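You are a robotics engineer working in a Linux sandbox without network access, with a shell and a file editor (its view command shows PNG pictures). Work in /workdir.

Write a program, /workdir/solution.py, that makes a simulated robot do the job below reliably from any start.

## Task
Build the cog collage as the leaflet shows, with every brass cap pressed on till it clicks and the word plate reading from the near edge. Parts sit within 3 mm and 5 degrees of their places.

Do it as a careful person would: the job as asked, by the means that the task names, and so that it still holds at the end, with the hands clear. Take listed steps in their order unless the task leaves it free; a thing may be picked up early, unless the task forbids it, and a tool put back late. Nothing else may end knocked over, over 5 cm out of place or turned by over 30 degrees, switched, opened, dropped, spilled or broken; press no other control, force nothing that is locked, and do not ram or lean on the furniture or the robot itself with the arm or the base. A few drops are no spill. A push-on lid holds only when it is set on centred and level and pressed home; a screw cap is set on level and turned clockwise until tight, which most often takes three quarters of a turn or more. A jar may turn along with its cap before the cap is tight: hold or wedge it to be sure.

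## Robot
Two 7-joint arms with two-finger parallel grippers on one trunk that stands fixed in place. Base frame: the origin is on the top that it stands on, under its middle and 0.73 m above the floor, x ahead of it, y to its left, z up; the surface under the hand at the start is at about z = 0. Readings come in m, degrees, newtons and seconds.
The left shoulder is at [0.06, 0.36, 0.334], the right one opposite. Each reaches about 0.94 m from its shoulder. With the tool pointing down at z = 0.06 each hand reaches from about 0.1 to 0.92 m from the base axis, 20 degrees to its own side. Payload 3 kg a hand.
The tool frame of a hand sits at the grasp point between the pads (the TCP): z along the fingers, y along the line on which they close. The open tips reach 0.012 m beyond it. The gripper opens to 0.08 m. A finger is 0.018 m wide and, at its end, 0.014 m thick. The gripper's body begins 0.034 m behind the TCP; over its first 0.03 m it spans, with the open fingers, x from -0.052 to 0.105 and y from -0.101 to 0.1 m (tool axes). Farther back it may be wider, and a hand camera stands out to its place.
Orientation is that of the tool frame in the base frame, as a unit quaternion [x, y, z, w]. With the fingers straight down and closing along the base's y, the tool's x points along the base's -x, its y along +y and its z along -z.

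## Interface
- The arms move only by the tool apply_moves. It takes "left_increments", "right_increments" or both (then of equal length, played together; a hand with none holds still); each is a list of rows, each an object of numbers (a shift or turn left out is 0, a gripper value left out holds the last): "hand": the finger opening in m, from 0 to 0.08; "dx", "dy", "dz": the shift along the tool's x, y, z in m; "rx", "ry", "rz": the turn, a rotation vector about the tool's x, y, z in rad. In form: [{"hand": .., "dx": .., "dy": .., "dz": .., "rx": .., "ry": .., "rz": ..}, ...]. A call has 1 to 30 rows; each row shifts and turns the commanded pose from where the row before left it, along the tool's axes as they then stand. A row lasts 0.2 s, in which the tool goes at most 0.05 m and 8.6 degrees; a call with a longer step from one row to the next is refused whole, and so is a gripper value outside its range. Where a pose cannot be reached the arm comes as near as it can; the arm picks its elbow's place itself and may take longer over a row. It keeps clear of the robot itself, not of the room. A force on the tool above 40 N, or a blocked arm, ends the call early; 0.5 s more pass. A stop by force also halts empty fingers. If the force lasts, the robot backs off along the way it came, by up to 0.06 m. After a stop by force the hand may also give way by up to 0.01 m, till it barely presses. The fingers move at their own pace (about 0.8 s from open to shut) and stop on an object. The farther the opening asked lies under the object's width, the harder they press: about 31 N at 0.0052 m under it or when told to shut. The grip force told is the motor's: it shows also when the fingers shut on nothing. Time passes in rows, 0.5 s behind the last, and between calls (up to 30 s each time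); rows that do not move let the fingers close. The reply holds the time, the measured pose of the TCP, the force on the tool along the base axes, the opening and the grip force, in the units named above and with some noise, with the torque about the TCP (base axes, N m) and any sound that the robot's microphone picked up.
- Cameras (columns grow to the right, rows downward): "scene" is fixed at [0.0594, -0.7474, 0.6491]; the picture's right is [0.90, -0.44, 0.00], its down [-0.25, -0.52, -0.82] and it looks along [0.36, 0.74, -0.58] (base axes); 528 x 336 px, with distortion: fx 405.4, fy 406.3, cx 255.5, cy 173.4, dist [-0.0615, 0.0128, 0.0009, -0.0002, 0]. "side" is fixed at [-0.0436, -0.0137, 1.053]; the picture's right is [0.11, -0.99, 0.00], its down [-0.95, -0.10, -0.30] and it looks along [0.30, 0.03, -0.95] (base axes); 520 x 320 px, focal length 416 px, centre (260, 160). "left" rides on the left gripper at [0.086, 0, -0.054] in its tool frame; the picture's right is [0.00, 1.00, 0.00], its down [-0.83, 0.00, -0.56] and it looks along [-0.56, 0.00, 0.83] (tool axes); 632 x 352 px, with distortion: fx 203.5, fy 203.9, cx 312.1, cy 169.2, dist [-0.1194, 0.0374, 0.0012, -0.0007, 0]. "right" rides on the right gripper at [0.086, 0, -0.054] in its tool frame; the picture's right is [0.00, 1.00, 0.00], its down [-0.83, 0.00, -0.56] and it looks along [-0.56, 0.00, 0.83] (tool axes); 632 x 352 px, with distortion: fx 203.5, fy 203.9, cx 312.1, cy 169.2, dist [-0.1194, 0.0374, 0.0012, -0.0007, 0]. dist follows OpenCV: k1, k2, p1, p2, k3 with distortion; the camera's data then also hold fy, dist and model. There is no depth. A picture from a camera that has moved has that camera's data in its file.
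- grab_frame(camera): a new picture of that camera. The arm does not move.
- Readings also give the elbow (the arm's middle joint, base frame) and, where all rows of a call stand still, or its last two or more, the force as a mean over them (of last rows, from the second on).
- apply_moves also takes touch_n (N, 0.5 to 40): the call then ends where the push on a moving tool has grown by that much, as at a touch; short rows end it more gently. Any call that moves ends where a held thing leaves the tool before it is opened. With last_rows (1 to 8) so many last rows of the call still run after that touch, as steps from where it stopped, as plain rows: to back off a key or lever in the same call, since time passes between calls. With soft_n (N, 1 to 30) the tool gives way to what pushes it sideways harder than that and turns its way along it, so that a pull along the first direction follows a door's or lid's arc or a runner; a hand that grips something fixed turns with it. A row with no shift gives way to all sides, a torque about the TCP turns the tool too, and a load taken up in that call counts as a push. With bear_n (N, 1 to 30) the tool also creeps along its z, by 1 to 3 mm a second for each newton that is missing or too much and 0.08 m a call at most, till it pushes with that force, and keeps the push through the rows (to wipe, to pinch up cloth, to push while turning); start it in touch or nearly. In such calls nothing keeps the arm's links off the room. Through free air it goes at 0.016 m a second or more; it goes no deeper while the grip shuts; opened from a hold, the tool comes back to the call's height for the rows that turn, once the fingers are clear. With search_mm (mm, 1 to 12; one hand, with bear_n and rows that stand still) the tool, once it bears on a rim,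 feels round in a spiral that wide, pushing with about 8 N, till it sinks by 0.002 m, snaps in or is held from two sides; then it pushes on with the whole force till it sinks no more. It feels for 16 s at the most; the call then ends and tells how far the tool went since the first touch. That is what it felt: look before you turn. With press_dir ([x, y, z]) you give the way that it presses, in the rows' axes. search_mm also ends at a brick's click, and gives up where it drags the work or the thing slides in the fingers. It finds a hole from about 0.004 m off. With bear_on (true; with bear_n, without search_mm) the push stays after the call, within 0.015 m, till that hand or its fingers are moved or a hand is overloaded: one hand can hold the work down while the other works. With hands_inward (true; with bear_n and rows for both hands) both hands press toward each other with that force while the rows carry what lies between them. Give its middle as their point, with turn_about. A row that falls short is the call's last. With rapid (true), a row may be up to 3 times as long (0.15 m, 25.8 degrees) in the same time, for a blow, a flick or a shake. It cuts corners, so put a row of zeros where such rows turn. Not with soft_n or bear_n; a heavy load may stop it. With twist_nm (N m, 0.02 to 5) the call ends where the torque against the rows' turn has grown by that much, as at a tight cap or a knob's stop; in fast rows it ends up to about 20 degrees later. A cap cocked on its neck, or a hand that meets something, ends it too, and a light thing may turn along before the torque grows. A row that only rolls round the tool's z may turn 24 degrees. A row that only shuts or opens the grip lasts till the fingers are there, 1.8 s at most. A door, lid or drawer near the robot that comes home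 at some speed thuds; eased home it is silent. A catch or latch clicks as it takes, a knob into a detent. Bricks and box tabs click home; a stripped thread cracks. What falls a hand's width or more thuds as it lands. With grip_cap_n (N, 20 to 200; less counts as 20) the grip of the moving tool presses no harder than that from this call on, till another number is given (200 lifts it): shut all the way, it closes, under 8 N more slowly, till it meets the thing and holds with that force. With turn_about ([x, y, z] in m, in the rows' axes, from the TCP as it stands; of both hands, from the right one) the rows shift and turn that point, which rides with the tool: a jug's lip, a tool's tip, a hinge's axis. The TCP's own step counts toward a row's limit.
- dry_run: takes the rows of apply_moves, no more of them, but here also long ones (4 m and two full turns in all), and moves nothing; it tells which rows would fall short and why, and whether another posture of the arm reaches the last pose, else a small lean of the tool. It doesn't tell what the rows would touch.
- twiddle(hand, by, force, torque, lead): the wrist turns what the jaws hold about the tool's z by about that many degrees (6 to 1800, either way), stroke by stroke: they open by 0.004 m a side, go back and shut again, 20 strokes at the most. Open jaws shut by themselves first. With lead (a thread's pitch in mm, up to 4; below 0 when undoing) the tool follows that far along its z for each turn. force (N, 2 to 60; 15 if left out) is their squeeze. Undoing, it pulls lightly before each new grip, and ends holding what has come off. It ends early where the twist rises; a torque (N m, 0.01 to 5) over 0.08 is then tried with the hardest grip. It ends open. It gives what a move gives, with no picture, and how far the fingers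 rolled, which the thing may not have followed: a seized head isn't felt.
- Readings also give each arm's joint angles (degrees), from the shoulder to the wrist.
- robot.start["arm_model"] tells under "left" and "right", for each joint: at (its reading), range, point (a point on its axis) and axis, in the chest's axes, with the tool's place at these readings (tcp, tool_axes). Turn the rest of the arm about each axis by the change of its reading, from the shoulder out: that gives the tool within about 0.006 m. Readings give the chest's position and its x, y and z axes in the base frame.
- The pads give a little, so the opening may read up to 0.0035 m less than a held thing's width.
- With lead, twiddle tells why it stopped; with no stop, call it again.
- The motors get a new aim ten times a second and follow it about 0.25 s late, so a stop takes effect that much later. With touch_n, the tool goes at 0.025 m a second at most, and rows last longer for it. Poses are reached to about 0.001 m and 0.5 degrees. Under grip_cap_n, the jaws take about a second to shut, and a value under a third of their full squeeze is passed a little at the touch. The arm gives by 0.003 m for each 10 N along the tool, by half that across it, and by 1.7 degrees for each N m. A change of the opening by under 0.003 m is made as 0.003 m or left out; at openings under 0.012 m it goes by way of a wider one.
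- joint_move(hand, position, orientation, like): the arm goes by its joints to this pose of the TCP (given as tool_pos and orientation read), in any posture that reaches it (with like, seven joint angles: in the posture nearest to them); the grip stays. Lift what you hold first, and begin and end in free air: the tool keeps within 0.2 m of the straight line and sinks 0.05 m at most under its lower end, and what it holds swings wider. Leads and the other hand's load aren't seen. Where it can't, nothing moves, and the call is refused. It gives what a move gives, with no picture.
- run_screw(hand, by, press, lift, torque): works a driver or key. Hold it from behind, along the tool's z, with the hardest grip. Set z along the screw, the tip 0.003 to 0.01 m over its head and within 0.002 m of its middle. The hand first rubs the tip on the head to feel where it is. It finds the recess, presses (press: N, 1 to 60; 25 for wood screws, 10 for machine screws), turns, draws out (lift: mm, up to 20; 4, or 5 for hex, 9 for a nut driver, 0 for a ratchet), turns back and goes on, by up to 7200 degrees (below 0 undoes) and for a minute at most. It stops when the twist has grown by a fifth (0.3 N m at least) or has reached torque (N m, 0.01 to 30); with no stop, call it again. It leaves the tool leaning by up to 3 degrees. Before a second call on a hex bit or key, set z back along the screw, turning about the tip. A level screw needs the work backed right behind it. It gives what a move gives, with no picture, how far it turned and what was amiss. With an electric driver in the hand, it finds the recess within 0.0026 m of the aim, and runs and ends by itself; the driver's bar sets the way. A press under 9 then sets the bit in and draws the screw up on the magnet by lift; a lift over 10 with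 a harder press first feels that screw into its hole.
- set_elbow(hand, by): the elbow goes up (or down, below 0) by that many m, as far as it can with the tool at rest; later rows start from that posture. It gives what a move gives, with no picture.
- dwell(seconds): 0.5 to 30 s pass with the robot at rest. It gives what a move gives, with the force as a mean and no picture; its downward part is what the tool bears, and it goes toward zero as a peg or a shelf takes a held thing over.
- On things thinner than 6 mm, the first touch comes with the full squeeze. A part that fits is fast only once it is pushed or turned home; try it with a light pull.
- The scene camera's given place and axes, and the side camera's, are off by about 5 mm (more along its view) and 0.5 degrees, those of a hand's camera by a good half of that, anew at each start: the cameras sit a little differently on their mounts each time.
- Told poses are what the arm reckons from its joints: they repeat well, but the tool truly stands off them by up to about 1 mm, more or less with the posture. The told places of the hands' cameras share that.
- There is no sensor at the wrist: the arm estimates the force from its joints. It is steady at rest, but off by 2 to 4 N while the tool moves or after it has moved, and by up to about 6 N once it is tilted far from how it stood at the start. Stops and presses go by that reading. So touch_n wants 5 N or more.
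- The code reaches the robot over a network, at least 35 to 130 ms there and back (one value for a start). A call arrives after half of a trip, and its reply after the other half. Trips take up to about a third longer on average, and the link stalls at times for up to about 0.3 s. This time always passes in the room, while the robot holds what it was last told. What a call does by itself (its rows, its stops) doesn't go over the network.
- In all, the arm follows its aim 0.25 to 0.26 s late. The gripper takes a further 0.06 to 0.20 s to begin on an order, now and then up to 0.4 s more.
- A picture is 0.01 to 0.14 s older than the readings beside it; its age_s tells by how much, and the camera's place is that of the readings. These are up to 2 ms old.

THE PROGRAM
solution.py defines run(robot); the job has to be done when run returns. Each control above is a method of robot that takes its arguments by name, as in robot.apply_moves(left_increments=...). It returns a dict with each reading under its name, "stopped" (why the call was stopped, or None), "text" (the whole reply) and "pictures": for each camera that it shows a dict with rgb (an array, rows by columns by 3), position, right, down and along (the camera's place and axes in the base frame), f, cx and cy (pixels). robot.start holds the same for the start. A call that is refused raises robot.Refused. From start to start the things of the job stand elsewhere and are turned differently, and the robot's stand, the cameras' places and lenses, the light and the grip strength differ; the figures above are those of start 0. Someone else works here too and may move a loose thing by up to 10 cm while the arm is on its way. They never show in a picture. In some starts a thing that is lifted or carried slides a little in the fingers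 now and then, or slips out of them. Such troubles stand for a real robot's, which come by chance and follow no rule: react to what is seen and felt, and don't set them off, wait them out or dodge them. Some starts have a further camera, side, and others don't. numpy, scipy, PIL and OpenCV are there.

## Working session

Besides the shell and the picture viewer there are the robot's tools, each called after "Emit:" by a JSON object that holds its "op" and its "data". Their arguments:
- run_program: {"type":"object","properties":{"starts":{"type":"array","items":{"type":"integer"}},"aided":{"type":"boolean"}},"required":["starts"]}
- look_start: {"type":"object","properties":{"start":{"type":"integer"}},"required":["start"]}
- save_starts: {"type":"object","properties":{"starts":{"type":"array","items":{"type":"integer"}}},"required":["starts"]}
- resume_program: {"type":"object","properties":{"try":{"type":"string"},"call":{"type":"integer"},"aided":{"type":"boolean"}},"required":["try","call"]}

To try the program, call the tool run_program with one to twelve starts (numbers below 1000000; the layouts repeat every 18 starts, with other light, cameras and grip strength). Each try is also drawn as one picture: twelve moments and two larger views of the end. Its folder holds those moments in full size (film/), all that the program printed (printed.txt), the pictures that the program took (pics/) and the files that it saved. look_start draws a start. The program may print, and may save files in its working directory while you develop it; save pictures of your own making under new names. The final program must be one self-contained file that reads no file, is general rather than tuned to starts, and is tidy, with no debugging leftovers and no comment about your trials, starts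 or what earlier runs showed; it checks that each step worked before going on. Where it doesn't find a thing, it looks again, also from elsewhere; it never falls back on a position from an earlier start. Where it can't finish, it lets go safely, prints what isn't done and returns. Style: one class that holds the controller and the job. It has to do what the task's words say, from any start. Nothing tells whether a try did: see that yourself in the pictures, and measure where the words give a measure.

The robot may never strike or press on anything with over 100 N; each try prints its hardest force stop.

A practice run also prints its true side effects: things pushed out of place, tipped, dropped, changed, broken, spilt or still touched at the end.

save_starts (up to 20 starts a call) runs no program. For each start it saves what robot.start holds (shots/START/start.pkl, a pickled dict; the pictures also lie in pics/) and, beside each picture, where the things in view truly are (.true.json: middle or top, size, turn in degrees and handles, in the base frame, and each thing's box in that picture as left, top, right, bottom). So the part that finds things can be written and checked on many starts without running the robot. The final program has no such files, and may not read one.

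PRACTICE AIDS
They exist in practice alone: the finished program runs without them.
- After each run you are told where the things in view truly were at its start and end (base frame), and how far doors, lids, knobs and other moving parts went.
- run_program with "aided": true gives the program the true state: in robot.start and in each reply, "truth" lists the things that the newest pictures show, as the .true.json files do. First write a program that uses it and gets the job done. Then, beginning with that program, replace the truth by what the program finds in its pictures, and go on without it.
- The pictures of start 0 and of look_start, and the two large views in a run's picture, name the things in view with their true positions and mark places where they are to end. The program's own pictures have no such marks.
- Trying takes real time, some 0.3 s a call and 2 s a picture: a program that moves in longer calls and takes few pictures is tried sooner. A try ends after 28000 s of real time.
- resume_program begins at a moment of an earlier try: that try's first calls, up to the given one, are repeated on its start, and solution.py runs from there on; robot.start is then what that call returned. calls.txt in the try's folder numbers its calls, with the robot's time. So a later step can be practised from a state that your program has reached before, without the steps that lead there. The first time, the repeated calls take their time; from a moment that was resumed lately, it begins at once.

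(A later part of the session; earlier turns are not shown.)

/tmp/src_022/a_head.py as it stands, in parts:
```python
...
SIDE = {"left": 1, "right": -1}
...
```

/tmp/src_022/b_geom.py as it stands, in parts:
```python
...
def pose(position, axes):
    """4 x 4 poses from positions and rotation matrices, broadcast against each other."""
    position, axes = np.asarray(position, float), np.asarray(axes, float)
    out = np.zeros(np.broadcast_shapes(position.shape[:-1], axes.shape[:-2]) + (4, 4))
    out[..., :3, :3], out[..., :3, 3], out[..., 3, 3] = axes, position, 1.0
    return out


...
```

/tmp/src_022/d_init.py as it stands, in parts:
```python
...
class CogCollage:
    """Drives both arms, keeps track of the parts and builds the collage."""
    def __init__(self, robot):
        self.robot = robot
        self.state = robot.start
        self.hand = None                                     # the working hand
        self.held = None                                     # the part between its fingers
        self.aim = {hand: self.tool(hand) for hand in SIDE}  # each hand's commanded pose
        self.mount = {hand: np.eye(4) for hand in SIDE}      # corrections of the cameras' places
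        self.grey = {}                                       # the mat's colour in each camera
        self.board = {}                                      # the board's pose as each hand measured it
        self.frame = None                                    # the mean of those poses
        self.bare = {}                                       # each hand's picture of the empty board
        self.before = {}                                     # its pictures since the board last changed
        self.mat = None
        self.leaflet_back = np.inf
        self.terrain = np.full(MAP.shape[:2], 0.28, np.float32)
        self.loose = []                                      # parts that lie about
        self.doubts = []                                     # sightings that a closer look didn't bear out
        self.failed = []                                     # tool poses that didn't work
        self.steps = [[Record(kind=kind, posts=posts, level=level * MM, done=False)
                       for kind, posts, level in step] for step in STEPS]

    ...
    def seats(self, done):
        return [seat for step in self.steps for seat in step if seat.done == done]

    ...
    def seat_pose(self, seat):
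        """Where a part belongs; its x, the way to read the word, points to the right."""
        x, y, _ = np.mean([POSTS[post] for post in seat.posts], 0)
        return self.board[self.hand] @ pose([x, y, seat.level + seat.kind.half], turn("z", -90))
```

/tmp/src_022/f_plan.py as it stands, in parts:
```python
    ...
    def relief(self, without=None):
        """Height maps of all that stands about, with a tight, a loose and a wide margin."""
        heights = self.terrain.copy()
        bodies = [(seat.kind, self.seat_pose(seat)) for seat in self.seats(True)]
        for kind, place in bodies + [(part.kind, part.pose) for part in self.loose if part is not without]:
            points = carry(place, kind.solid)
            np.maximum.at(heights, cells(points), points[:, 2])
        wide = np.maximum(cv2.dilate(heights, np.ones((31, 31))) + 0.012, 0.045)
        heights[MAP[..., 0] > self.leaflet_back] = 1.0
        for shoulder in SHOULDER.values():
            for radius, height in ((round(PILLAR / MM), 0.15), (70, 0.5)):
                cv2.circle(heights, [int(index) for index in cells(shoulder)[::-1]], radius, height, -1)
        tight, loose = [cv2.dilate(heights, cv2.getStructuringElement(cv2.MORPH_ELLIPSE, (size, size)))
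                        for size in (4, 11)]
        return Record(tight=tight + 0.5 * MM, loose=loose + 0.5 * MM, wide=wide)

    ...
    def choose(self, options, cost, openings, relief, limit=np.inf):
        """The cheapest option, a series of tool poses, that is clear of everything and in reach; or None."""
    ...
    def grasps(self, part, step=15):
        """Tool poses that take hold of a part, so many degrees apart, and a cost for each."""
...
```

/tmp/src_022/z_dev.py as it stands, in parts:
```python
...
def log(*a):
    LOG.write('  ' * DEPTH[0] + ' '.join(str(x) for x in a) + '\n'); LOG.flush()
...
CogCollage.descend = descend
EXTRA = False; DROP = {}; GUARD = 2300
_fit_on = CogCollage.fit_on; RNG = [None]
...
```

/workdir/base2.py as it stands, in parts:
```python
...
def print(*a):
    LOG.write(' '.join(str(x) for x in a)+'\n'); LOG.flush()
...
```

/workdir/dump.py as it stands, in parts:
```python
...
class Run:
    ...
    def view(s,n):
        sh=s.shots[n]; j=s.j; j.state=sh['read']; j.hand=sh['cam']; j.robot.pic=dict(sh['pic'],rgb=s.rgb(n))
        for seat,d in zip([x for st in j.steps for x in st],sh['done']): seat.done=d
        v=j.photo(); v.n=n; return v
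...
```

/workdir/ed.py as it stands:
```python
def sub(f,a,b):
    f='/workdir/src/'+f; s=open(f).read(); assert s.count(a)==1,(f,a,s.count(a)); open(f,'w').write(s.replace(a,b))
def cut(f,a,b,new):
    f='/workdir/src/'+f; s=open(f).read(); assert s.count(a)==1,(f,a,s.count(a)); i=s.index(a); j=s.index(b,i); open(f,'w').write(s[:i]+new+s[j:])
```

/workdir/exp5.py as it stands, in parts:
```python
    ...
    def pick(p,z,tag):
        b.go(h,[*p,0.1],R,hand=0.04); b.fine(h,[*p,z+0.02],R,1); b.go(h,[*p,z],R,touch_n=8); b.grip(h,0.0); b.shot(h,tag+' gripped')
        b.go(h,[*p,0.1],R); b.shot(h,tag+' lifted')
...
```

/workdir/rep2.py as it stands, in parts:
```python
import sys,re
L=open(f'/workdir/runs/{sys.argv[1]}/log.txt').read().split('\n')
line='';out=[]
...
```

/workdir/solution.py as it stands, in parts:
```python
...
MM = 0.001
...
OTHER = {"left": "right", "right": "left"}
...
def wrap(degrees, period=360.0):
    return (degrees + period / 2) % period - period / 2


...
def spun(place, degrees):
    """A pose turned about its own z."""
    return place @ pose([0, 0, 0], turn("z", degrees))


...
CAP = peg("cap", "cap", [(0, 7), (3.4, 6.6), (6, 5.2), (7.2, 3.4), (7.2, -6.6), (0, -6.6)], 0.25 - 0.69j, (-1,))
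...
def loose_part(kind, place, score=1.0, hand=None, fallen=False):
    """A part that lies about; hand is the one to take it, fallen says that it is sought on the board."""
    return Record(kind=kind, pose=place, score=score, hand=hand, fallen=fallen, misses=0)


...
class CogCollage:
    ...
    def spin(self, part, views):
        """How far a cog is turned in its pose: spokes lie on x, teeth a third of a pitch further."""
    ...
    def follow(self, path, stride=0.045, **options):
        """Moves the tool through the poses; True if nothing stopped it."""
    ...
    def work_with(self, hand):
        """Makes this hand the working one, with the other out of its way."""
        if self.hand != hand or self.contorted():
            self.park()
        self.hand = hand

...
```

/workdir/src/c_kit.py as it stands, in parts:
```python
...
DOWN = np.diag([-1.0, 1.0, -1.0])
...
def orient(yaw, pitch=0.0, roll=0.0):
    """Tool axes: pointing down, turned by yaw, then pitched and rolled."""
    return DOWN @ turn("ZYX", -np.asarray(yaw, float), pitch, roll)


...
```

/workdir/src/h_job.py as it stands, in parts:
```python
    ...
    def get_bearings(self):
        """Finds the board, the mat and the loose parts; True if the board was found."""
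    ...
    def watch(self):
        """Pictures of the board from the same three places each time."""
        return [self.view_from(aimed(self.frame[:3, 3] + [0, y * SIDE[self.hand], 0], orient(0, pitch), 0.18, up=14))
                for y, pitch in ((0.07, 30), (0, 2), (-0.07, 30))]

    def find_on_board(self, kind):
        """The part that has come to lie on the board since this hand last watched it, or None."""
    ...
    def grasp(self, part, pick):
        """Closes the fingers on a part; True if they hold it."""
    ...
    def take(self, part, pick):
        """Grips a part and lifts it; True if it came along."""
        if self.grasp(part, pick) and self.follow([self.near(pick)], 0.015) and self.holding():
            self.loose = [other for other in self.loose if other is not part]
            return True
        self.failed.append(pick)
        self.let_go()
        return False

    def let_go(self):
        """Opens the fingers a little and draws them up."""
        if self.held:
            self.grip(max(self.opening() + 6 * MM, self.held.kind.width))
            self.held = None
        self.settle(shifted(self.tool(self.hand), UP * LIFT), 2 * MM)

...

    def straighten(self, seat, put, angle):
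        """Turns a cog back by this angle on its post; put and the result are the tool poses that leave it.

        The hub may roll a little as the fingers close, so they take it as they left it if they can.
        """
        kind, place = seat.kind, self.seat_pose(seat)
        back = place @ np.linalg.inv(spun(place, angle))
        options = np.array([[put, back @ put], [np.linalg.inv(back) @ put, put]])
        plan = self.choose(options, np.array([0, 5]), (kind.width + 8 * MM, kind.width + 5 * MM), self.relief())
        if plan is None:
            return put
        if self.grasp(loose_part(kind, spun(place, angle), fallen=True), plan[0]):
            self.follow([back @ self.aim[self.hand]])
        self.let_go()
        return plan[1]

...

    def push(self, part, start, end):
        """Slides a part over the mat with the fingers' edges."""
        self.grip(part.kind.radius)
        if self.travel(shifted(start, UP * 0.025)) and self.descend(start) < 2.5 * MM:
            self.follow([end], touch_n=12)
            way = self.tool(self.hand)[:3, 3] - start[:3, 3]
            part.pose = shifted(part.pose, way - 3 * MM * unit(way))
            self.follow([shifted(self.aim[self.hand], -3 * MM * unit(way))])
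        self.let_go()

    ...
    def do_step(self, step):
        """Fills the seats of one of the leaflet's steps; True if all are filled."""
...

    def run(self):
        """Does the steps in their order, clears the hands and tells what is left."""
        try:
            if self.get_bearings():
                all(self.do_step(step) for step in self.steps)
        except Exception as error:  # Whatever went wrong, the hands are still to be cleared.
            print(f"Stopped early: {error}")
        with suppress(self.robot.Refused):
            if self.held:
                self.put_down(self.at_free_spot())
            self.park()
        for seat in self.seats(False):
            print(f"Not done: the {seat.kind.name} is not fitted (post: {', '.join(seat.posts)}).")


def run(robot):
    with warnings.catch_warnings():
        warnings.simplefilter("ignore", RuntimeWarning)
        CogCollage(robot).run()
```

```bash
cd /workdir && cp -r src /tmp/src_023 && cp solution.py /tmp/solution_023.py && python - <<'E'
import sys; sys.path.insert(0,'/workdir')
from ed import *
cut('h_job.py','    def straighten(self, seat, put, angle):','    def push(self, part, start, end):','''    def straighten(self, seat, angle):
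        """Turns a cog back by this angle on its post; False if this hand can't get at it.

        The hub may roll a little as the fingers close, so they take it as they left it if they can.
        """
        kind, place = seat.kind, self.seat_pose(seat)
        part = loose_part(kind, spun(place, angle), fallen=True)
        picks, cost = self.grasps(part)
        back = spun(place, [angle, angle / 2, 0]) @ np.linalg.inv(part.pose)
        plan = self.choose(back @ np.r_[[seat.hold], picks][:, None], np.r_[-5, cost],
                           kind.width + np.array([8, 0, 5]) * MM, self.relief(without=seat))
        if plan is None:
            return False
        if self.grasp(part, plan[0]) and self.follow(list(back[1:] @ self.aim[self.hand])):
            seat.hold = plan[-1]
        self.let_go()
        return True

    def confirm(self, seat):
        """Counts a seat as filled, unless its part is seen to lie off it; a cap has clicked already."""
        kind = seat.kind
        for _ in range(0 if kind is CAP else 3):
            found = self.find_on_board(kind)
            if not found or found.score < 0.4:
                break
            error = np.linalg.inv(self.seat_pose(seat)) @ found.pose
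            raised = kind.shape != "peg" and (np.linalg.norm(error[2, :2]) > 0.2 or error[2, 3] > 3.5 * MM)
            if raised or np.linalg.norm(error[:2, 3]) > 7 * MM:
                self.loose.append(loose_part(kind, found.pose, hand=self.hand, fallen=True))
                return
            angle = wrap(np.degrees(np.arctan2(error[1, 0], error[0, 0])), 360 / kind.turns)
            if kind.shape != "cog" or abs(angle) < 3 or not self.straighten(seat, angle):
                break
        seat.done = True
        self.before = {}

''')
sub('h_job.py','''                    self.let_go()
                    self.confirm(seat, plan[1])
''','''                    self.let_go()
                    seat.hold = plan[1]
                    self.confirm(seat)
''')
sub('h_job.py','''    def run(self):
        """Does the steps in their order, clears the hands and tells what is left."""
        try:
            if self.get_bearings():
                all(self.do_step(step) for step in self.steps)
''','''    def review(self):
        """Straightens the cogs that were knocked round after they were fitted."""
        cogs = [seat for seat in self.seats(True) if seat.kind.shape == "cog"]
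        for tries_left in range(8, -1, -1):
            views = self.watch()
            angles = [wrap(self.spin(loose_part(seat.kind, self.seat_pose(seat)), views), 360 / seat.kind.turns)
                      for seat in cogs]
            askew = [(seat, angle) for seat, angle in zip(cogs, angles) if abs(angle) > 3]
            if not (askew and tries_left):
                break
            if not all([self.straighten(seat, angle) for seat, angle in askew]):
                self.work_with(OTHER[self.hand])
        for seat, angle in askew:
            print(f"Not done: the {seat.kind.name} is turned by {angle:.0f} degrees.")

    def run(self):
        """Does the steps in their order, clears the hands and tells what is left."""
        try:
            if self.get_bearings() and all(self.do_step(step) for step in self.steps):
                self.review()
''')
sub('h_job.py','range(8, -1, -1)','range(5, -1, -1)')
sub('d_init.py','Record(kind=kind, posts=posts, level=level * MM, done=False)','Record(kind=kind, posts=posts, level=level * MM, done=False, hold=None)')
sub('f_plan.py','for seat in self.seats(True)]\n        for kind, place in bodies','for seat in self.seats(True) if seat is not without]\n        for kind, place in bodies')
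E
cat dump.py; cat rep2.py; ls runs | tail -20
```

```text
import glob,pickle,time,sys,os
exec(''.join(open(f).read() for f in sorted(glob.glob('/workdir/src/[a-y]_*.py'))))
np.set_printoptions(suppress=True,linewidth=220,precision=2); warnings.simplefilter('ignore')
KINDS={k.name:k for k in (BLUE,BLACK,BROWN,GOLD,TEAL,RED,SHORT,TALL,CAP,PLATE)}
class Fake:
    def __init__(s,read): s.start=read
    def grab_frame(s,camera): return {'pictures':{camera:s.pic}}
class Run:
    def __init__(s,name):
        d=pickle.load(open(f'/workdir/runs/{name}/dump.pkl','rb')); s.shots=d['shots']; s.events=d['events']
        j=s.j=CogCollage(Fake(s.shots[0]['read']))
        j.board,j.mount,j.bare,j.mat,j.grey,j.frame=d['setup']; j.map_terrain()
        s.log=open(f'/workdir/runs/{name}/log.txt').read().split('\n')
    def rgb(s,n): return cv2.imdecode(s.shots[n]['pic']['rgb'],1)
    def view(s,n):
        sh=s.shots[n]; j=s.j; j.state=sh['read']; j.hand=sh['cam']; j.robot.pic=dict(sh['pic'],rgb=s.rgb(n))
        for seat,d in zip([x for st in j.steps for x in st],sh['done']): seat.done=d
        v=j.photo(); v.n=n; return v
    def truth(s,n,key,near=None):
        T=[t for t in s.shots[n]['truth'] or [] if 'centre' in t and key in t['name']]
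        if near is not None: T.sort(key=lambda t:np.linalg.norm(t['centre']-near))
        return T[0] if T else None
    def before(s,pattern):
        out=[]
        for a,b in zip(s.log,s.log[1:]):
            if pattern in b and 'photo v' in a: out.append(int(a.split('photo v')[1].split()[0]))
        return out
def crop(r,v,middle,rad,size=200,kind=None):
    t=np.linspace(-rad,rad,size); sight=middle-v.camera[:3,3]; across=unit(np.cross(v.camera[:3,1],sight))
    fr=pose(v.camera[:3,3],np.stack([across,np.cross(unit(sight),across),unit(sight)],1))
    P=carry(fr,grid(t,t,np.linalg.norm(sight))).transpose(1,0,2)
    im=cv2.remap(r.rgb(v.n),*[np.float32(a) for a in project(v,P)],cv2.INTER_LINEAR)
    if kind is None: return im
    look=r.j.appearance(v,P); like=likeness(kind,look)
    if not kind.tint: like=np.maximum(like*(kind is PLATE),np.clip(-look.light/0.6,-0.5,2)*look.new)
    L=np.uint8(np.nan_to_num(np.clip(like*120+10,0,255)))[...,None].repeat(3,2); L[np.isnan(like)]=(0,0,120)
    return np.vstack([im,L])
def save(ims,cols,name='/workdir/v/a.png'):
    ims=list(ims)+[0*ims[0]]*(-len(ims)%cols)
    cv2.imwrite(name,np.vstack([np.hstack(ims[i:i+cols]) for i in range(0,len(ims),cols)])[...,::-1])
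def tpose(t): return pose(t['centre'],turn('ZY',t['yaw'],t['tilt']))
def fallen(r,k):
    e=r.events[k]; V=[]
    for n,b in zip(e[2],e[3]):
        vb=r.view(b); v=r.view(n); v.colour-=lighting(v.colour-vb.colour); v.before=vb; V.append(v)
    return KINDS[e[1]],V
def newthing(r,k):
    e=r.events[k]; key={'cap':'cap','word plate':'plate'}.get(e[1],e[1].replace(' spacer',' cog spacer'))
    old=[t for n in e[3] for t in r.shots[n]['truth'] or [] if 'centre' in t]
    if 'spacer' in key: key='spacer'
    T=[t for n in e[2] for t in r.shots[n]['truth'] or [] if 'centre' in t and key in t['name'] and abs(t['centre'][0]-r.j.frame[0,3])<.125 and abs(t['centre'][1]-r.j.frame[1,3])<.165
       and not any(o['name']==t['name'] and np.allclose(o['centre'],t['centre'],atol=.003) for o in old)]
    return T[0] if T else None
def dcrop(r,v,middle,rad,size=160):
    t=np.linspace(-rad,rad,size); sight=middle-v.camera[:3,3]; across=unit(np.cross(v.camera[:3,1],sight))
    fr=pose(v.camera[:3,3],np.stack([across,np.cross(unit(sight),across),unit(sight)],1))
    P=carry(fr,grid(t,t,np.linalg.norm(sight))).transpose(1,0,2)
    im=cv2.remap(r.rgb(v.n),*[np.float32(a) for a in project(v,P)],cv2.INTER_LINEAR)
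    d=sample(v,P)-sample(v.before,on_level(v.camera[:3,3],P,r.j.frame[2,3]))
    return np.vstack([im,np.uint8(np.clip(128+250*np.nan_to_num(d),0,255))])
import sys,re
L=open(f'/workdir/runs/{sys.argv[1]}/log.txt').read().split('\n')
line='';out=[]
for i,l in enumerate(L,1):
    s=l.strip()
    m=re.search(r'err\[(.*?)\] tilt(\d+) dyaw(-?\d+)',s)
    e=m and 'e'+','.join('%.0f'%float(x) for x in m.group(1).split())+' t%s'%m.group(2)
    if s.startswith('> handle'): 
        nm=s[9:].split('P(')[0].replace(' cog','').replace(' spacer','').replace('word ','')
        out.append(line); line='%d %s:'%(i,nm); fallen=False
    elif s.startswith('DROP'): line+=' DROP'
    elif s.startswith('< spot_fallen'): fallen=True; line+=' spot'+(re.search(r' s([\d.]+)',s[14:].split(')')[-1]).group(1)+'(%s)'%(e or '?') if 'None' not in s[:20] else 'None')
    elif s.startswith('< identify') and (fallen or len(sys.argv)>4): line+=' id%s/T%s(%s)'%(re.search(r'\) s(-?[\d.]+)',s).group(1),(re.search(r'tilt(\d+)\)',s) or [0,'inv'])[1],e); fallen=False
    elif re.match(r'< (take|fit_on|inspect) (False|None)',s): line+=' '+s.split()[1]+'-'+s.split()[2][0]
    elif re.match(r'< fit_on True',s): line+=' FIT'
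    elif re.match(r'< plan_(shifting|pushing)',s): line+=' '+s[7:11]+('-N' if 'None' in s else '')
    elif s.startswith('> straighten'): line+=' TURN'+s.split()[-1][:5]
    elif s.startswith('> look_again'): line+=' LOOK'
    elif 'left the tool' in s: line+=' SLIP'
    elif 'its limit' in s: line+=' FORCE'
    elif s.startswith('STEP'): line+=' STEPFAILED'
out.append(line)
a,b=(int(sys.argv[2]),int(sys.argv[3])) if len(sys.argv)>3 else (0,999)
print('\n'.join(out[a:b])); print(len(out))
021_start42
021_start47
022_start40
022_start47
022_start54
022_start55
022_start56
022_start57
023_start58
023_start59
023_start60
023_start61
023_start62
023_start63
023_start64
023_start65
023_start66
023_start67
023_start68
023_start69
```

```bash
cd /workdir && python - <<'E'
import sys; sys.path.insert(0,'/workdir')
from ed import *
sub('h_job.py','kind.width + np.array([8, 0, 5]) * MM','kind.width + np.array([8, 5, 5]) * MM')
sub('z_dev.py','def run(robot):','''MESS = True
if MESS:
    _review = CogCollage.review
    def review(self):
        rng = np.random.default_rng(int(self.frame[0, 3] * 1e7) % 10000)
        for seat in [s for s in self.seats(True) if s.kind.shape == 'cog']:
            if rng.random() < 0.7:
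                a = rng.uniform(0.25, 0.95) * 180 / seat.kind.turns * rng.choice([-1, 1]); hold = seat.hold
                log('MESS', seat.kind.name, a); self.straighten(seat, a); seat.hold = hold
        log('REVIEW'); _review(self)
    CogCollage.review = review
def run(robot):''')
sub('z_dev.py','GUARD = 2300','GUARD = 3500')
E
./mk.sh && OMP_NUM_THREADS=1 python - <<'E'
import sys; sys.path.insert(0,'/workdir')
from dump import *
for name in ('022_start40','022_start47','022_start55','022_start56'):
    r=Run(name); j=r.j; v=r.view(len(r.shots)-1)
    for s in j.seats(False): s.done=True
    j.falls_short=lambda *a: None
    j.grasp=lambda part,pick: (print('   pick',pick[:3,3].round(3),(Rotation.from_matrix(DOWN@pick[:3,:3]).as_euler('ZYX',degrees=True)).round(),end=' '),False)[1]
    j.let_go=lambda: None
    for hand in SIDE:
        j.hand=hand; j.aim[hand]=pose([0.3,0,0.2],orient(0))
        row=[]
        for seat in [s for s in j.seats(True) if s.kind.shape=='cog']:
            seat.hold=pose([0,0,-1],orient(0))
            t=time.time(); j.grasp=lambda part,pick: False
            row.append(seat.kind.name[:5]+' '+''.join('01'[j.straighten(seat,a*180/seat.kind.turns)] for a in (-1,-.6,-.3,.3,.6,1))+' %.1fs'%((time.time()-t)/6))
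        print(name,j.frame[:2,3].round(2),hand,*row)
E
```

```text
1612 solution.py
022_start40 [ 0.31 -0.01] left blue  111111 0.1s black 111111 0.1s brown 111111 0.1s gold  111111 0.1s teal  111111 0.1s red c 111111 0.1s
022_start40 [ 0.31 -0.01] right blue  111111 0.1s black 111111 0.1s brown 111111 0.1s gold  111111 0.1s teal  111111 0.1s red c 111111 0.1s
022_start47 [ 0.31 -0.11] left blue  111111 0.1s black 111111 0.1s brown 111111 0.1s gold  111111 0.1s teal  111111 0.1s red c 111111 0.1s
022_start47 [ 0.31 -0.11] right blue  111111 0.1s black 111111 0.1s brown 111111 0.1s gold  111111 0.1s teal  111111 0.1s red c 111111 0.1s
022_start55 [0.31 0.09] left blue  111111 0.2s black 111111 0.2s brown 111111 0.1s gold  111111 0.1s teal  111111 0.1s red c 111111 0.1s
022_start55 [0.31 0.09] right blue  111111 0.1s black 111111 0.1s brown 111111 0.1s gold  111111 0.1s teal  111111 0.1s red c 111111 0.1s
022_start56 [ 0.31 -0.11] left blue  111111 0.1s black 111111 0.1s brown 111111 0.1s gold  111111 0.1s teal  111111 0.1s red c 111111 0.1s
022_start56 [ 0.31 -0.11] right blue  111111 0.1s black 111111 0.1s brown 111111 0.1s gold  111111 0.1s teal  111111 0.1s red c 111111 0.1s
```

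Emit:
{"op": "run_program", "data": {"starts": [55,56,62,63,68,54], "aided": true}}

```text
start 55: the program ran to its end; ended at 1371 s after 876 calls; force stops 0; side effects: none; picture: runs/024_start55/film.png
truly, at the start (base frame, m): brown cog middle [0.41, -0.125, 0.018], turned -90.0 degrees; black cog middle [0.255, 0.347, 0.018], turned 15.0 degrees; blue cog middle [0.347, 0.379, 0.018], turned 121.0 degrees; teal cog middle [0.223, -0.112, 0.018], turned -57.0 degrees; short cog spacer middle [0.492, 0.059, 0.016], turned -78.0 degrees; gold cog middle [0.436, 0.307, 0.018], turned -137.0 degrees; short cog spacer middle [0.436, -0.005, 0.016], turned 18.0 degrees; red cog middle [0.362, -0.246, 0.018], turned -180.0 degrees; tall cog spacer middle [0.477, -0.152, 0.021], turned 160.0 degrees; black word plate middle [0.477, 0.187, 0.016], turned 105.0 degrees; brass post cap middle [0.171, 0.456, 0.007], turned -16.0 degrees; brass post cap middle [0.251, 0.422, 0.018], turned 22.0 degrees; brass post cap middle [0.311, 0.486, 0.018], turned 3.0 degrees; brass post cap middle [0.384, -0.19, 0.018], turned 5.0 degrees; brass post cap middle [0.423, -0.297, 0.018], turned 25.0 degrees; brass post cap middle [0.455, -0.29, 0.018], turned 92.0 degrees
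truly, at the end (base frame, m): brown cog middle [0.332, 0.162, 0.03], turned -90.0 degrees; black cog middle [0.341, 0.052, 0.03], turned -18.0 degrees; blue cog middle [0.294, 0.005, 0.03], turned 59.0 degrees; teal cog middle [0.354, 0.104, 0.04], turned -91.0 degrees; gold cog middle [0.358, 0.006, 0.04], turned -167.0 degrees; red cog middle [0.308, 0.108, 0.05], turned -92.0 degrees; tall cog spacer middle [0.309, 0.108, 0.033], turned -127.0 degrees; black word plate middle [0.253, 0.112, 0.028], turned -90.0 degrees; brass post cap middle [0.308, 0.108, 0.065], turned -93.0 degrees; brass post cap middle [0.332, 0.162, 0.045], turned -23.0 degrees; brass post cap middle [0.354, 0.104, 0.055], turned -57.0 degrees; brass post cap middle [0.34, 0.052, 0.045], turned 35.0 degrees; brass post cap middle [0.294, 0.006, 0.045], turned 70.0 degrees; brass post cap middle [0.358, 0.006, 0.055], turned 137.0 degrees; teal t-shirt middle [0.158, -0.588, 0.022], its own corners (two of the hem, then the upper outer ends) [[0.106, -0.595, 0.005], [0.125, -0.586, 0.002], [0.195, -0.645, 0.001], [0.073, -0.51, 0.001]], the middle of its top edge [0.205, -0.543, 0.002], 23% lying open
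real 1716s cpu 161s sim 1371s calls 876 pics 176

start 56: the program ran to its end; ended at 1392 s after 911 calls; force stops 1, the hardest at 40 N; side effects: none; picture: runs/024_start56/film.png
truly, at the start (base frame, m): brown cog middle [0.407, -0.296, 0.018], turned 170.0 degrees; black cog middle [0.166, 0.105, 0.013], turned 27.0 degrees; blue cog middle [0.33, 0.172, 0.018], turned 164.0 degrees; teal cog middle [0.242, -0.339, 0.018], turned -72.0 degrees; short cog spacer middle [0.494, 0.03, 0.016], turned 172.0 degrees; gold cog middle [0.375, 0.069, 0.018], turned -54.0 degrees; short cog spacer middle [0.418, -0.221, 0.016], turned -173.0 degrees; red cog middle [0.309, -0.445, 0.018], turned 114.0 degrees; tall cog spacer middle [0.48, -0.382, 0.021], turned -92.0 degrees; black word plate middle [0.455, -0.04, 0.016], turned -86.0 degrees; brass post cap middle [0.156, 0.279, 0.007], turned -37.0 degrees; brass post cap middle [0.176, 0.196, 0.007], turned 150.0 degrees; brass post cap middle [0.305, 0.25, 0.018], turned -90.0 degrees; brass post cap middle [0.44, -0.402, 0.018], turned 34.0 degrees; brass post cap middle [0.43, -0.494, 0.018], turned 88.0 degrees; brass post cap middle [0.485, -0.454, 0.018], turned 151.0 degrees
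truly, at the end (base frame, m): brown cog middle [0.332, -0.039, 0.03], turned -150.0 degrees; black cog middle [0.341, -0.149, 0.03], turned 54.0 degrees; blue cog middle [0.294, -0.194, 0.03], turned 118.0 degrees; teal cog middle [0.354, -0.096, 0.04], turned -91.0 degrees; gold cog middle [0.359, -0.194, 0.04], turned -62.0 degrees; short cog spacer middle [0.358, -0.194, 0.028], turned 126.0 degrees; red cog middle [0.309, -0.092, 0.05], turned -88.0 degrees; tall cog spacer middle [0.308, -0.092, 0.033], turned -40.0 degrees; black word plate middle [0.253, -0.088, 0.028], turned -90.0 degrees; brass post cap middle [0.308, -0.092, 0.065], turned -19.0 degrees; brass post cap middle [0.332, -0.038, 0.045], turned 174.0 degrees; brass post cap middle [0.354, -0.096, 0.055], turned -120.0 degrees; brass post cap middle [0.358, -0.194, 0.055], turned 65.0 degrees; brass post cap middle [0.34, -0.148, 0.045], turned 149.0 degrees; brass post cap middle [0.294, -0.194, 0.045], turned 136.0 degrees; teal t-shirt middle [0.158, -0.788, 0.022], its own corners (two of the hem, then the upper outer ends) [[0.106, -0.795, 0.005], [0.125, -0.786, 0.002], [0.195, -0.845, 0.001], [0.073, -0.71, 0.001]], the middle of its top edge [0.206, -0.743, 0.002], 23% lying open
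real 1871s cpu 151s sim 1392s calls 911 pics 176

start 62: the program ran to its end; ended at 1489 s after 943 calls; force stops 0; side effects: none; picture: runs/024_start62/film.png
truly, at the start (base frame, m): brown cog middle [0.39, -0.228, 0.018], turned 161.0 degrees; black cog middle [0.15, 0.235, 0.018], turned -5.0 degrees; blue cog middle [0.345, 0.34, 0.018], turned -56.0 degrees; teal cog middle [0.16, -0.136, 0.018], turned -160.0 degrees; short cog spacer middle [0.48, 0.286, 0.005], turned 92.0 degrees; gold cog middle [0.375, 0.248, 0.018], turned 96.0 degrees; short cog spacer middle [0.404, -0.071, 0.016], turned -52.0 degrees; red cog middle [0.253, -0.295, 0.018], turned -154.0 degrees; tall cog spacer middle [0.256, -0.214, 0.021], turned 93.0 degrees; black word plate middle [0.411, 0.079, 0.016], turned -50.0 degrees; brass post cap middle [0.191, 0.381, 0.018], turned -57.0 degrees; brass post cap middle [0.202, 0.306, 0.018], turned 82.0 degrees; brass post cap middle [0.294, 0.449, 0.007], turned -120.0 degrees; brass post cap middle [0.315, -0.25, 0.018], turned 35.0 degrees; brass post cap middle [0.354, -0.396, 0.007], turned -6.0 degrees; brass post cap middle [0.415, -0.377, 0.007], turned 78.0 degrees
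truly, at the end (base frame, m): brown cog middle [0.282, 0.113, 0.03], turned -151.0 degrees; black cog middle [0.29, 0.002, 0.03], turned -18.0 degrees; blue cog middle [0.244, -0.044, 0.03], turned -120.0 degrees; teal cog middle [0.304, 0.054, 0.04], turned -178.0 degrees; gold cog middle [0.308, -0.044, 0.04], turned 64.0 degrees; red cog middle [0.258, 0.059, 0.05], turned -90.0 degrees; tall cog spacer middle [0.259, 0.058, 0.033], turned 139.0 degrees; black word plate middle [0.202, 0.062, 0.028], turned -90.0 degrees; brass post cap middle [0.258, 0.058, 0.065], turned -4.0 degrees; brass post cap middle [0.282, 0.112, 0.045], turned -24.0 degrees; brass post cap middle [0.304, 0.054, 0.055], turned 30.0 degrees; brass post cap middle [0.308, -0.044, 0.055], turned 67.0 degrees; brass post cap middle [0.244, -0.044, 0.045], turned -17.0 degrees; brass post cap middle [0.29, 0.002, 0.045], turned -18.0 degrees; teal t-shirt middle [0.107, -0.638, 0.022], its own corners (two of the hem, then the upper outer ends) [[0.056, -0.645, 0.005], [0.075, -0.636, 0.002], [0.145, -0.695, 0.001], [0.023, -0.56, 0.001]], the middle of its top edge [0.155, -0.594, 0.002], 23% lying open
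real 2052s cpu 178s sim 1489s calls 943 pics 182

start 63: the program ran to its end; ended at 1551 s after 951 calls; force stops 0; side effects: none; picture: runs/024_start63/film.png
truly, at the start (base frame, m): brown cog middle [0.41, -0.225, 0.018], turned -90.0 degrees; black cog middle [0.222, 0.202, 0.018], turned 72.0 degrees; blue cog middle [0.36, 0.282, 0.018], turned 43.0 degrees; teal cog middle [0.212, -0.23, 0.018], turned 108.0 degrees; short cog spacer middle [0.455, -0.022, 0.016], turned 127.0 degrees; gold cog middle [0.437, 0.263, 0.018], turned -17.0 degrees; short cog spacer middle [0.478, 0.132, 0.016], turned -144.0 degrees; red cog middle [0.32, -0.315, 0.018], turned -5.0 degrees; tall cog spacer middle [0.494, -0.303, 0.021], turned -28.0 degrees; black word plate middle [0.455, 0.06, 0.016], turned -86.0 degrees; brass post cap middle [0.271, 0.425, 0.008], turned -19.0 degrees; brass post cap middle [0.182, 0.296, 0.007], turned -67.0 degrees; brass post cap middle [0.343, 0.344, 0.018], turned -152.0 degrees; brass post cap middle [0.394, -0.309, 0.018], turned -30.0 degrees; brass post cap middle [0.41, -0.37, 0.018], turned -90.0 degrees; brass post cap middle [0.496, -0.389, 0.018], turned 76.0 degrees
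truly, at the end (base frame, m): brown cog middle [0.331, 0.062, 0.03], turned -32.0 degrees; black cog middle [0.34, -0.048, 0.03], turned 54.0 degrees; blue cog middle [0.294, -0.094, 0.03], turned -29.0 degrees; teal cog middle [0.354, 0.004, 0.04], turned 90.0 degrees; short cog spacer middle [0.358, -0.094, 0.028], turned 130.0 degrees; gold cog middle [0.358, -0.094, 0.04], turned -64.0 degrees; short cog spacer middle [0.354, 0.004, 0.028], turned 130.0 degrees; red cog middle [0.308, 0.007, 0.05], turned 89.0 degrees; tall cog spacer middle [0.308, 0.008, 0.033], turned 13.0 degrees; black word plate middle [0.251, 0.012, 0.028], turned -90.0 degrees; brass post cap middle [0.354, 0.004, 0.055], turned -71.0 degrees; brass post cap middle [0.332, 0.062, 0.045], turned -75.0 degrees; brass post cap middle [0.308, 0.008, 0.065], turned 164.0 degrees; brass post cap middle [0.358, -0.094, 0.055], turned -4.0 degrees; brass post cap middle [0.294, -0.094, 0.045], turned -45.0 degrees; brass post cap middle [0.34, -0.048, 0.045], turned 121.0 degrees
real 2186s cpu 167s sim 1551s calls 951 pics 199

start 68: the program ran to its end; ended at 1529 s after 960 calls; force stops 0; side effects: none; picture: runs/024_start68/film.png
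truly, at the start (base frame, m): brown cog middle [0.362, -0.208, 0.018], turned -11.0 degrees; black cog middle [0.151, 0.209, 0.018], turned 15.0 degrees; blue cog middle [0.316, 0.241, 0.018], turned -53.0 degrees; teal cog middle [0.129, -0.212, 0.014], turned 82.0 degrees; short cog spacer middle [0.444, -0.057, 0.016], turned 8.0 degrees; gold cog middle [0.346, 0.172, 0.018], turned -2.0 degrees; short cog spacer middle [0.401, -0.071, 0.016], turned 39.0 degrees; red cog middle [0.299, -0.353, 0.018], turned 150.0 degrees; tall cog spacer middle [0.437, -0.307, 0.021], turned 0.0 degrees; black word plate middle [0.403, 0.045, 0.016], turned -98.0 degrees; brass post cap middle [0.186, 0.404, 0.007], turned 130.0 degrees; brass post cap middle [0.216, 0.254, 0.018], turned -141.0 degrees; brass post cap middle [0.271, 0.355, 0.018], turned 24.0 degrees; brass post cap middle [0.326, -0.293, 0.018], turned -115.0 degrees; brass post cap middle [0.36, -0.37, 0.018], turned -90.0 degrees; brass post cap middle [0.394, -0.324, 0.018], turned -141.0 degrees
truly, at the end (base frame, m): brown cog middle [0.282, 0.061, 0.03], turned 32.0 degrees; black cog middle [0.29, -0.049, 0.03], turned 54.0 degrees; blue cog middle [0.245, -0.095, 0.03], turned -89.0 degrees; teal cog middle [0.304, 0.004, 0.04], turned 0.0 degrees; short cog spacer middle [0.305, 0.004, 0.028], turned 99.0 degrees; gold cog middle [0.309, -0.095, 0.04], turned -38.0 degrees; short cog spacer middle [0.308, -0.095, 0.028], turned 38.0 degrees; red cog middle [0.259, 0.008, 0.05], turned -91.0 degrees; tall cog spacer middle [0.259, 0.008, 0.033], turned 33.0 degrees; black word plate middle [0.202, 0.011, 0.028], turned -90.0 degrees; brass post cap middle [0.304, 0.004, 0.055], turned -36.0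 degrees; brass post cap middle [0.282, 0.062, 0.045], turned -148.0 degrees; brass post cap middle [0.258, 0.008, 0.065], turned -29.0 degrees; brass post cap middle [0.29, -0.048, 0.045], turned -70.0 degrees; brass post cap middle [0.308, -0.094, 0.055], turned -45.0 degrees; brass post cap middle [0.244, -0.094, 0.045], turned -82.0 degrees
real 2070s cpu 182s sim 1529s calls 960 pics 190

start 54: the program ran to its end; ended at 1220 s after 788 calls; force stops 0; side effects: none; picture: runs/024_start54/film.png
truly, at the start (base frame, m): brown cog middle [0.41, -0.225, 0.018], turned -90.0 degrees; black cog middle [0.215, 0.237, 0.018], turned 89.0 degrees; blue cog middle [0.395, 0.29, 0.018], turned -56.0 degrees; teal cog middle [0.233, -0.208, 0.018], turned 140.0 degrees; short cog spacer middle [0.423, -0.014, 0.016], turned 143.0 degrees; gold cog middle [0.437, 0.199, 0.018], turned -115.0 degrees; short cog spacer middle [0.465, -0.068, 0.016], turned 51.0 degrees; red cog middle [0.334, -0.323, 0.018], turned -62.0 degrees; tall cog spacer middle [0.306, -0.169, 0.021], turned 144.0 degrees; black word plate middle [0.456, 0.082, 0.016], turned 56.0 degrees; brass post cap middle [0.254, 0.433, 0.007], turned -105.0 degrees; brass post cap middle [0.286, 0.28, 0.018], turned -172.0 degrees; brass post cap middle [0.338, 0.337, 0.018], turned -58.0 degrees; brass post cap middle [0.392, -0.331, 0.018], turned -88.0 degrees; brass post cap middle [0.434, -0.387, 0.018], turned -73.0 degrees; brass post cap middle [0.501, -0.322, 0.018], turned -147.0 degrees
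truly, at the end (base frame, m): brown cog middle [0.332, 0.062, 0.03], turned -31.0 degrees; black cog middle [0.34, -0.048, 0.03], turned 54.0 degrees; blue cog middle [0.295, -0.095, 0.03], turned -90.0 degrees; teal cog middle [0.354, 0.004, 0.04], turned -180.0 degrees; short cog spacer middle [0.354, 0.004, 0.028], turned 82.0 degrees; gold cog middle [0.358, -0.095, 0.04], turned -167.0 degrees; short cog spacer middle [0.359, -0.094, 0.028], turned 51.0 degrees; red cog middle [0.308, 0.007, 0.05], turned -90.0 degrees; tall cog spacer middle [0.308, 0.008, 0.033], turned 159.0 degrees; black word plate middle [0.252, 0.012, 0.028], turned -90.0 degrees; brass post cap middle [0.332, 0.062, 0.045], turned -173.0 degrees; brass post cap middle [0.354, 0.004, 0.055], turned 158.0 degrees; brass post cap middle [0.308, 0.008, 0.065], turned -101.0 degrees; brass post cap middle [0.294, -0.094, 0.045], turned -43.0 degrees; brass post cap middle [0.358, -0.094, 0.055], turned -27.0 degrees; brass post cap middle [0.34, -0.048, 0.045], turned -103.0 degrees
real 1440s cpu 141s sim 1220s calls 788 pics 168
```

```bash
cd /workdir && for s in 55 56 62 63 68 54; do echo == $s; grep -E "MESS|REVIEW|> straighten|< straighten False|its limit|JOINT" runs/024_start$s/log.txt | awk '/MESS/{m=1} m||/its limit/' | cut -c1-260 | grep -v '^ *$' | sed -e 's/> straighten seat:/>/' -e 's/\(\.[0-9]\)[0-9]*/\1/' | tr '\n' ';'; echo; done; grep -n -B8 -A4 "its limit" runs/024_start56/log.txt | cut -c1-330
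```

```text
== 55
MESS black cog 25.2;>black 25.2;MESS brown cog -7.8;>brown -7.8;MESS gold cog 8.4;>gold 8.4;MESS teal cog 25.0;>teal 25.0;REVIEW;>black -20.7;>brown 7.5;>gold -8.1;>teal -25.5;>brown 6.2;>teal -4.2;>teal 4.5;
== 56
    #511 r 5 {'bear_n': 12} T(358.9 -194.2 62.1|105 -0 -0) o13.9 F [-1.4, 0.9, -1.1] q3,4 [40.8, 163.1] t 788.4 STOP stopped in row 3 (right hand): the force on the tool passed its limit at 40 N (the readings are from after the stop); the commande ['heard: sna;MESS blue cog -8.1;>blue -8.1;MESS black cog -32.0;>black -32.0;MESS brown cog -7.6;>brown -7.6;MESS gold cog -3.6;>gold -3.6;MESS teal cog -39.3;>teal -39.3;MESS red cog 71.9;>red 71.9;REVIEW;>blue 5.7;>black 33.7;>brown 4.5;>teal 34.7;>red -70.2;>teal 4.7;>red 3.5;
== 62
MESS blue cog -5.4;>blue -5.4;MESS black cog -32.4;>black -32.4;MESS brown cog 16.2;>brown 16.2;MESS gold cog 5.0;>gold 5.0;MESS teal cog -42.3;>teal -42.3;REVIEW;>blue 4.2;>black 32.5;>brown -13.0;>gold -5.1;>teal 42.5;
== 63
MESS brown cog 18.8;>brown 18.8;MESS teal cog 33.8;>teal 33.8;MESS red cog 67.9;>red 67.9;REVIEW;>brown -17.2;>teal -34.5;>red -67.7;
== 68
MESS blue cog 8.8;>blue 8.8;MESS black cog 9.4;>black 9.4;MESS brown cog 16.4;>brown 16.4;MESS gold cog 6.9;>gold 6.9;MESS teal cog 27.0;>teal 27.0;MESS red cog 67.3;>red 67.3;REVIEW;>blue -8.7;>black -6.5;>brown -13.7;>gold -7.1;>teal -27.0;>red -67.5;>teal 3.5;
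== 54
MESS black cog 17.8;>black 17.8;MESS brown cog 19.3;>brown 19.3;MESS teal cog 21.4;>teal 21.4;MESS red cog -84.3;>red -84.3;REVIEW;>black -18.0;>brown -19.5;>teal -20.7;>red 84.5;
756-    #505 r 8 {'touch_n': 6} T(440.7 -402.2 25.5|75 0 -0) o22.0 F [-1.3, 1.9, 0.1] q3,4 [18.2, 153.4] t 779.8  
757-    #506 r 1  T(440.7 -402.4 25.5|75 -0 -0) o13.9 F [-1.2, 1.3, -0.1] q3,4 [18.8, 153.5] t 780.7  
758-    #507 r 2  T(440.8 -401.6 47.6|75 -0 -0) o13.9 F [-1.3, 2.3, -1.3] q3,4 [26.3, 155.5] t 781.8  
759-  < take True  17.0s
760-  > fit_on seat:gold T(358.7 -193.2 62.7|105 0 0)
761-    #508 r 13  T(358.9 -194.5 81.5|105 0 -0) o13.9 F [-0.7, 0.0, -2.1] q3,4 [58.4, 165.5] t 785.1  
762-    #509 r 1  T(359.3 -193.7 74.7|105 -0 -0) o13.9 F [-1.6, 0.7, -1.1] q3,4 [51.1, 164.6] t 785.9  
763-    #510 r 5 {'touch_n': 6} T(359.2 -194.0 68.0|105 -0 -0) o13.9 F [-0.5, 0.2, -0.9] q3,4 [45.2, 163.8] t 787.3 touch 
764:    #511 r 5 {'bear_n': 12} T(358.9 -194.2 62.1|105 -0 -0) o13.9 F [-1.4, 0.9, -1.1] q3,4 [40.8, 163.1] t 788.4 STOP stopped in row 3 (right hand): the force on the tool passed its limit at 40 N (the readings are from after the stop); the commande ['heard: snap']
765-  < fit_on True  25.1s
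766-  #512 r 1  T(358.7 -194.5 63.1|105 0 0) o19.8 F [-1.7, 0.8, -0.9] q3,4 [41.5, 163.3] t 789.4  
767-  #513 r 1  T(358.6 -194.8 85.3|105 -0 -0) o19.8 F [-0.6, 1.2, -1.1] q3,4 [63.9, 166.0] t 790.6  
768-  > confirm seat:gold
```

View /workdir/runs/024_start63/film.png

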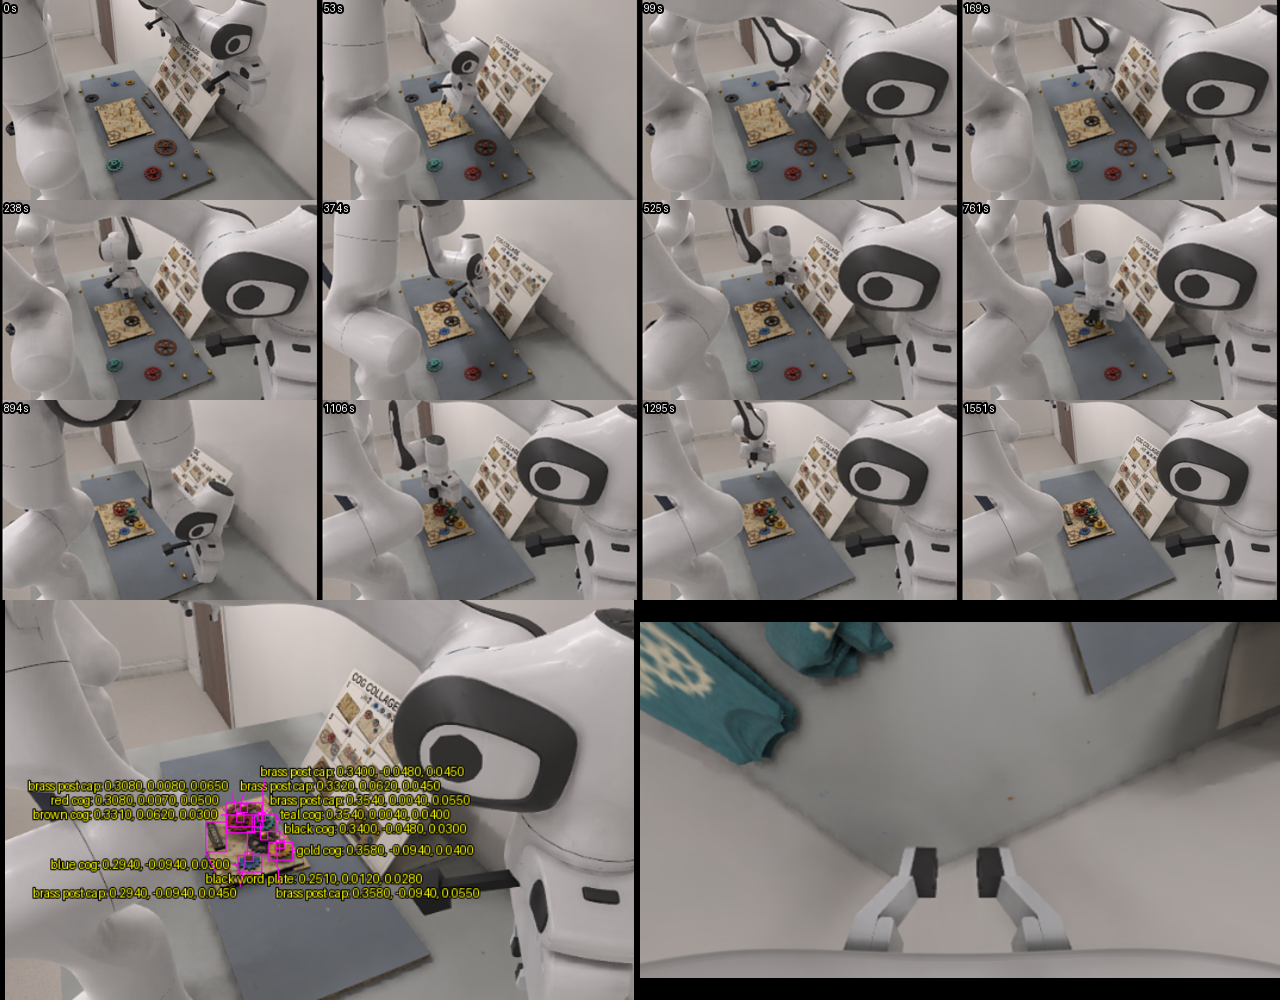

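```bash
cd /workdir && sed -i 's/^MESS = True/MESS = False/' src/z_dev.py && ./mk.sh final && python lint.py; awk 'length>120' solution.py | wc -l; md5sum solution.py; cp -r src /tmp/src_024
```

```text
1486 solution.py
no doc unit 2; no doc wrap 2; no doc shifted 2; no doc grid 2; no doc run 4; no doc __init__ 20; no doc opening 2; no doc seats 2; no doc grip 2; no doc on_board 2; no doc above 2; no doc nearer_hand 2; 
1487 lines 118
0
a88d9a86ab718fda8d41c5ee47593c80  solution.py
```

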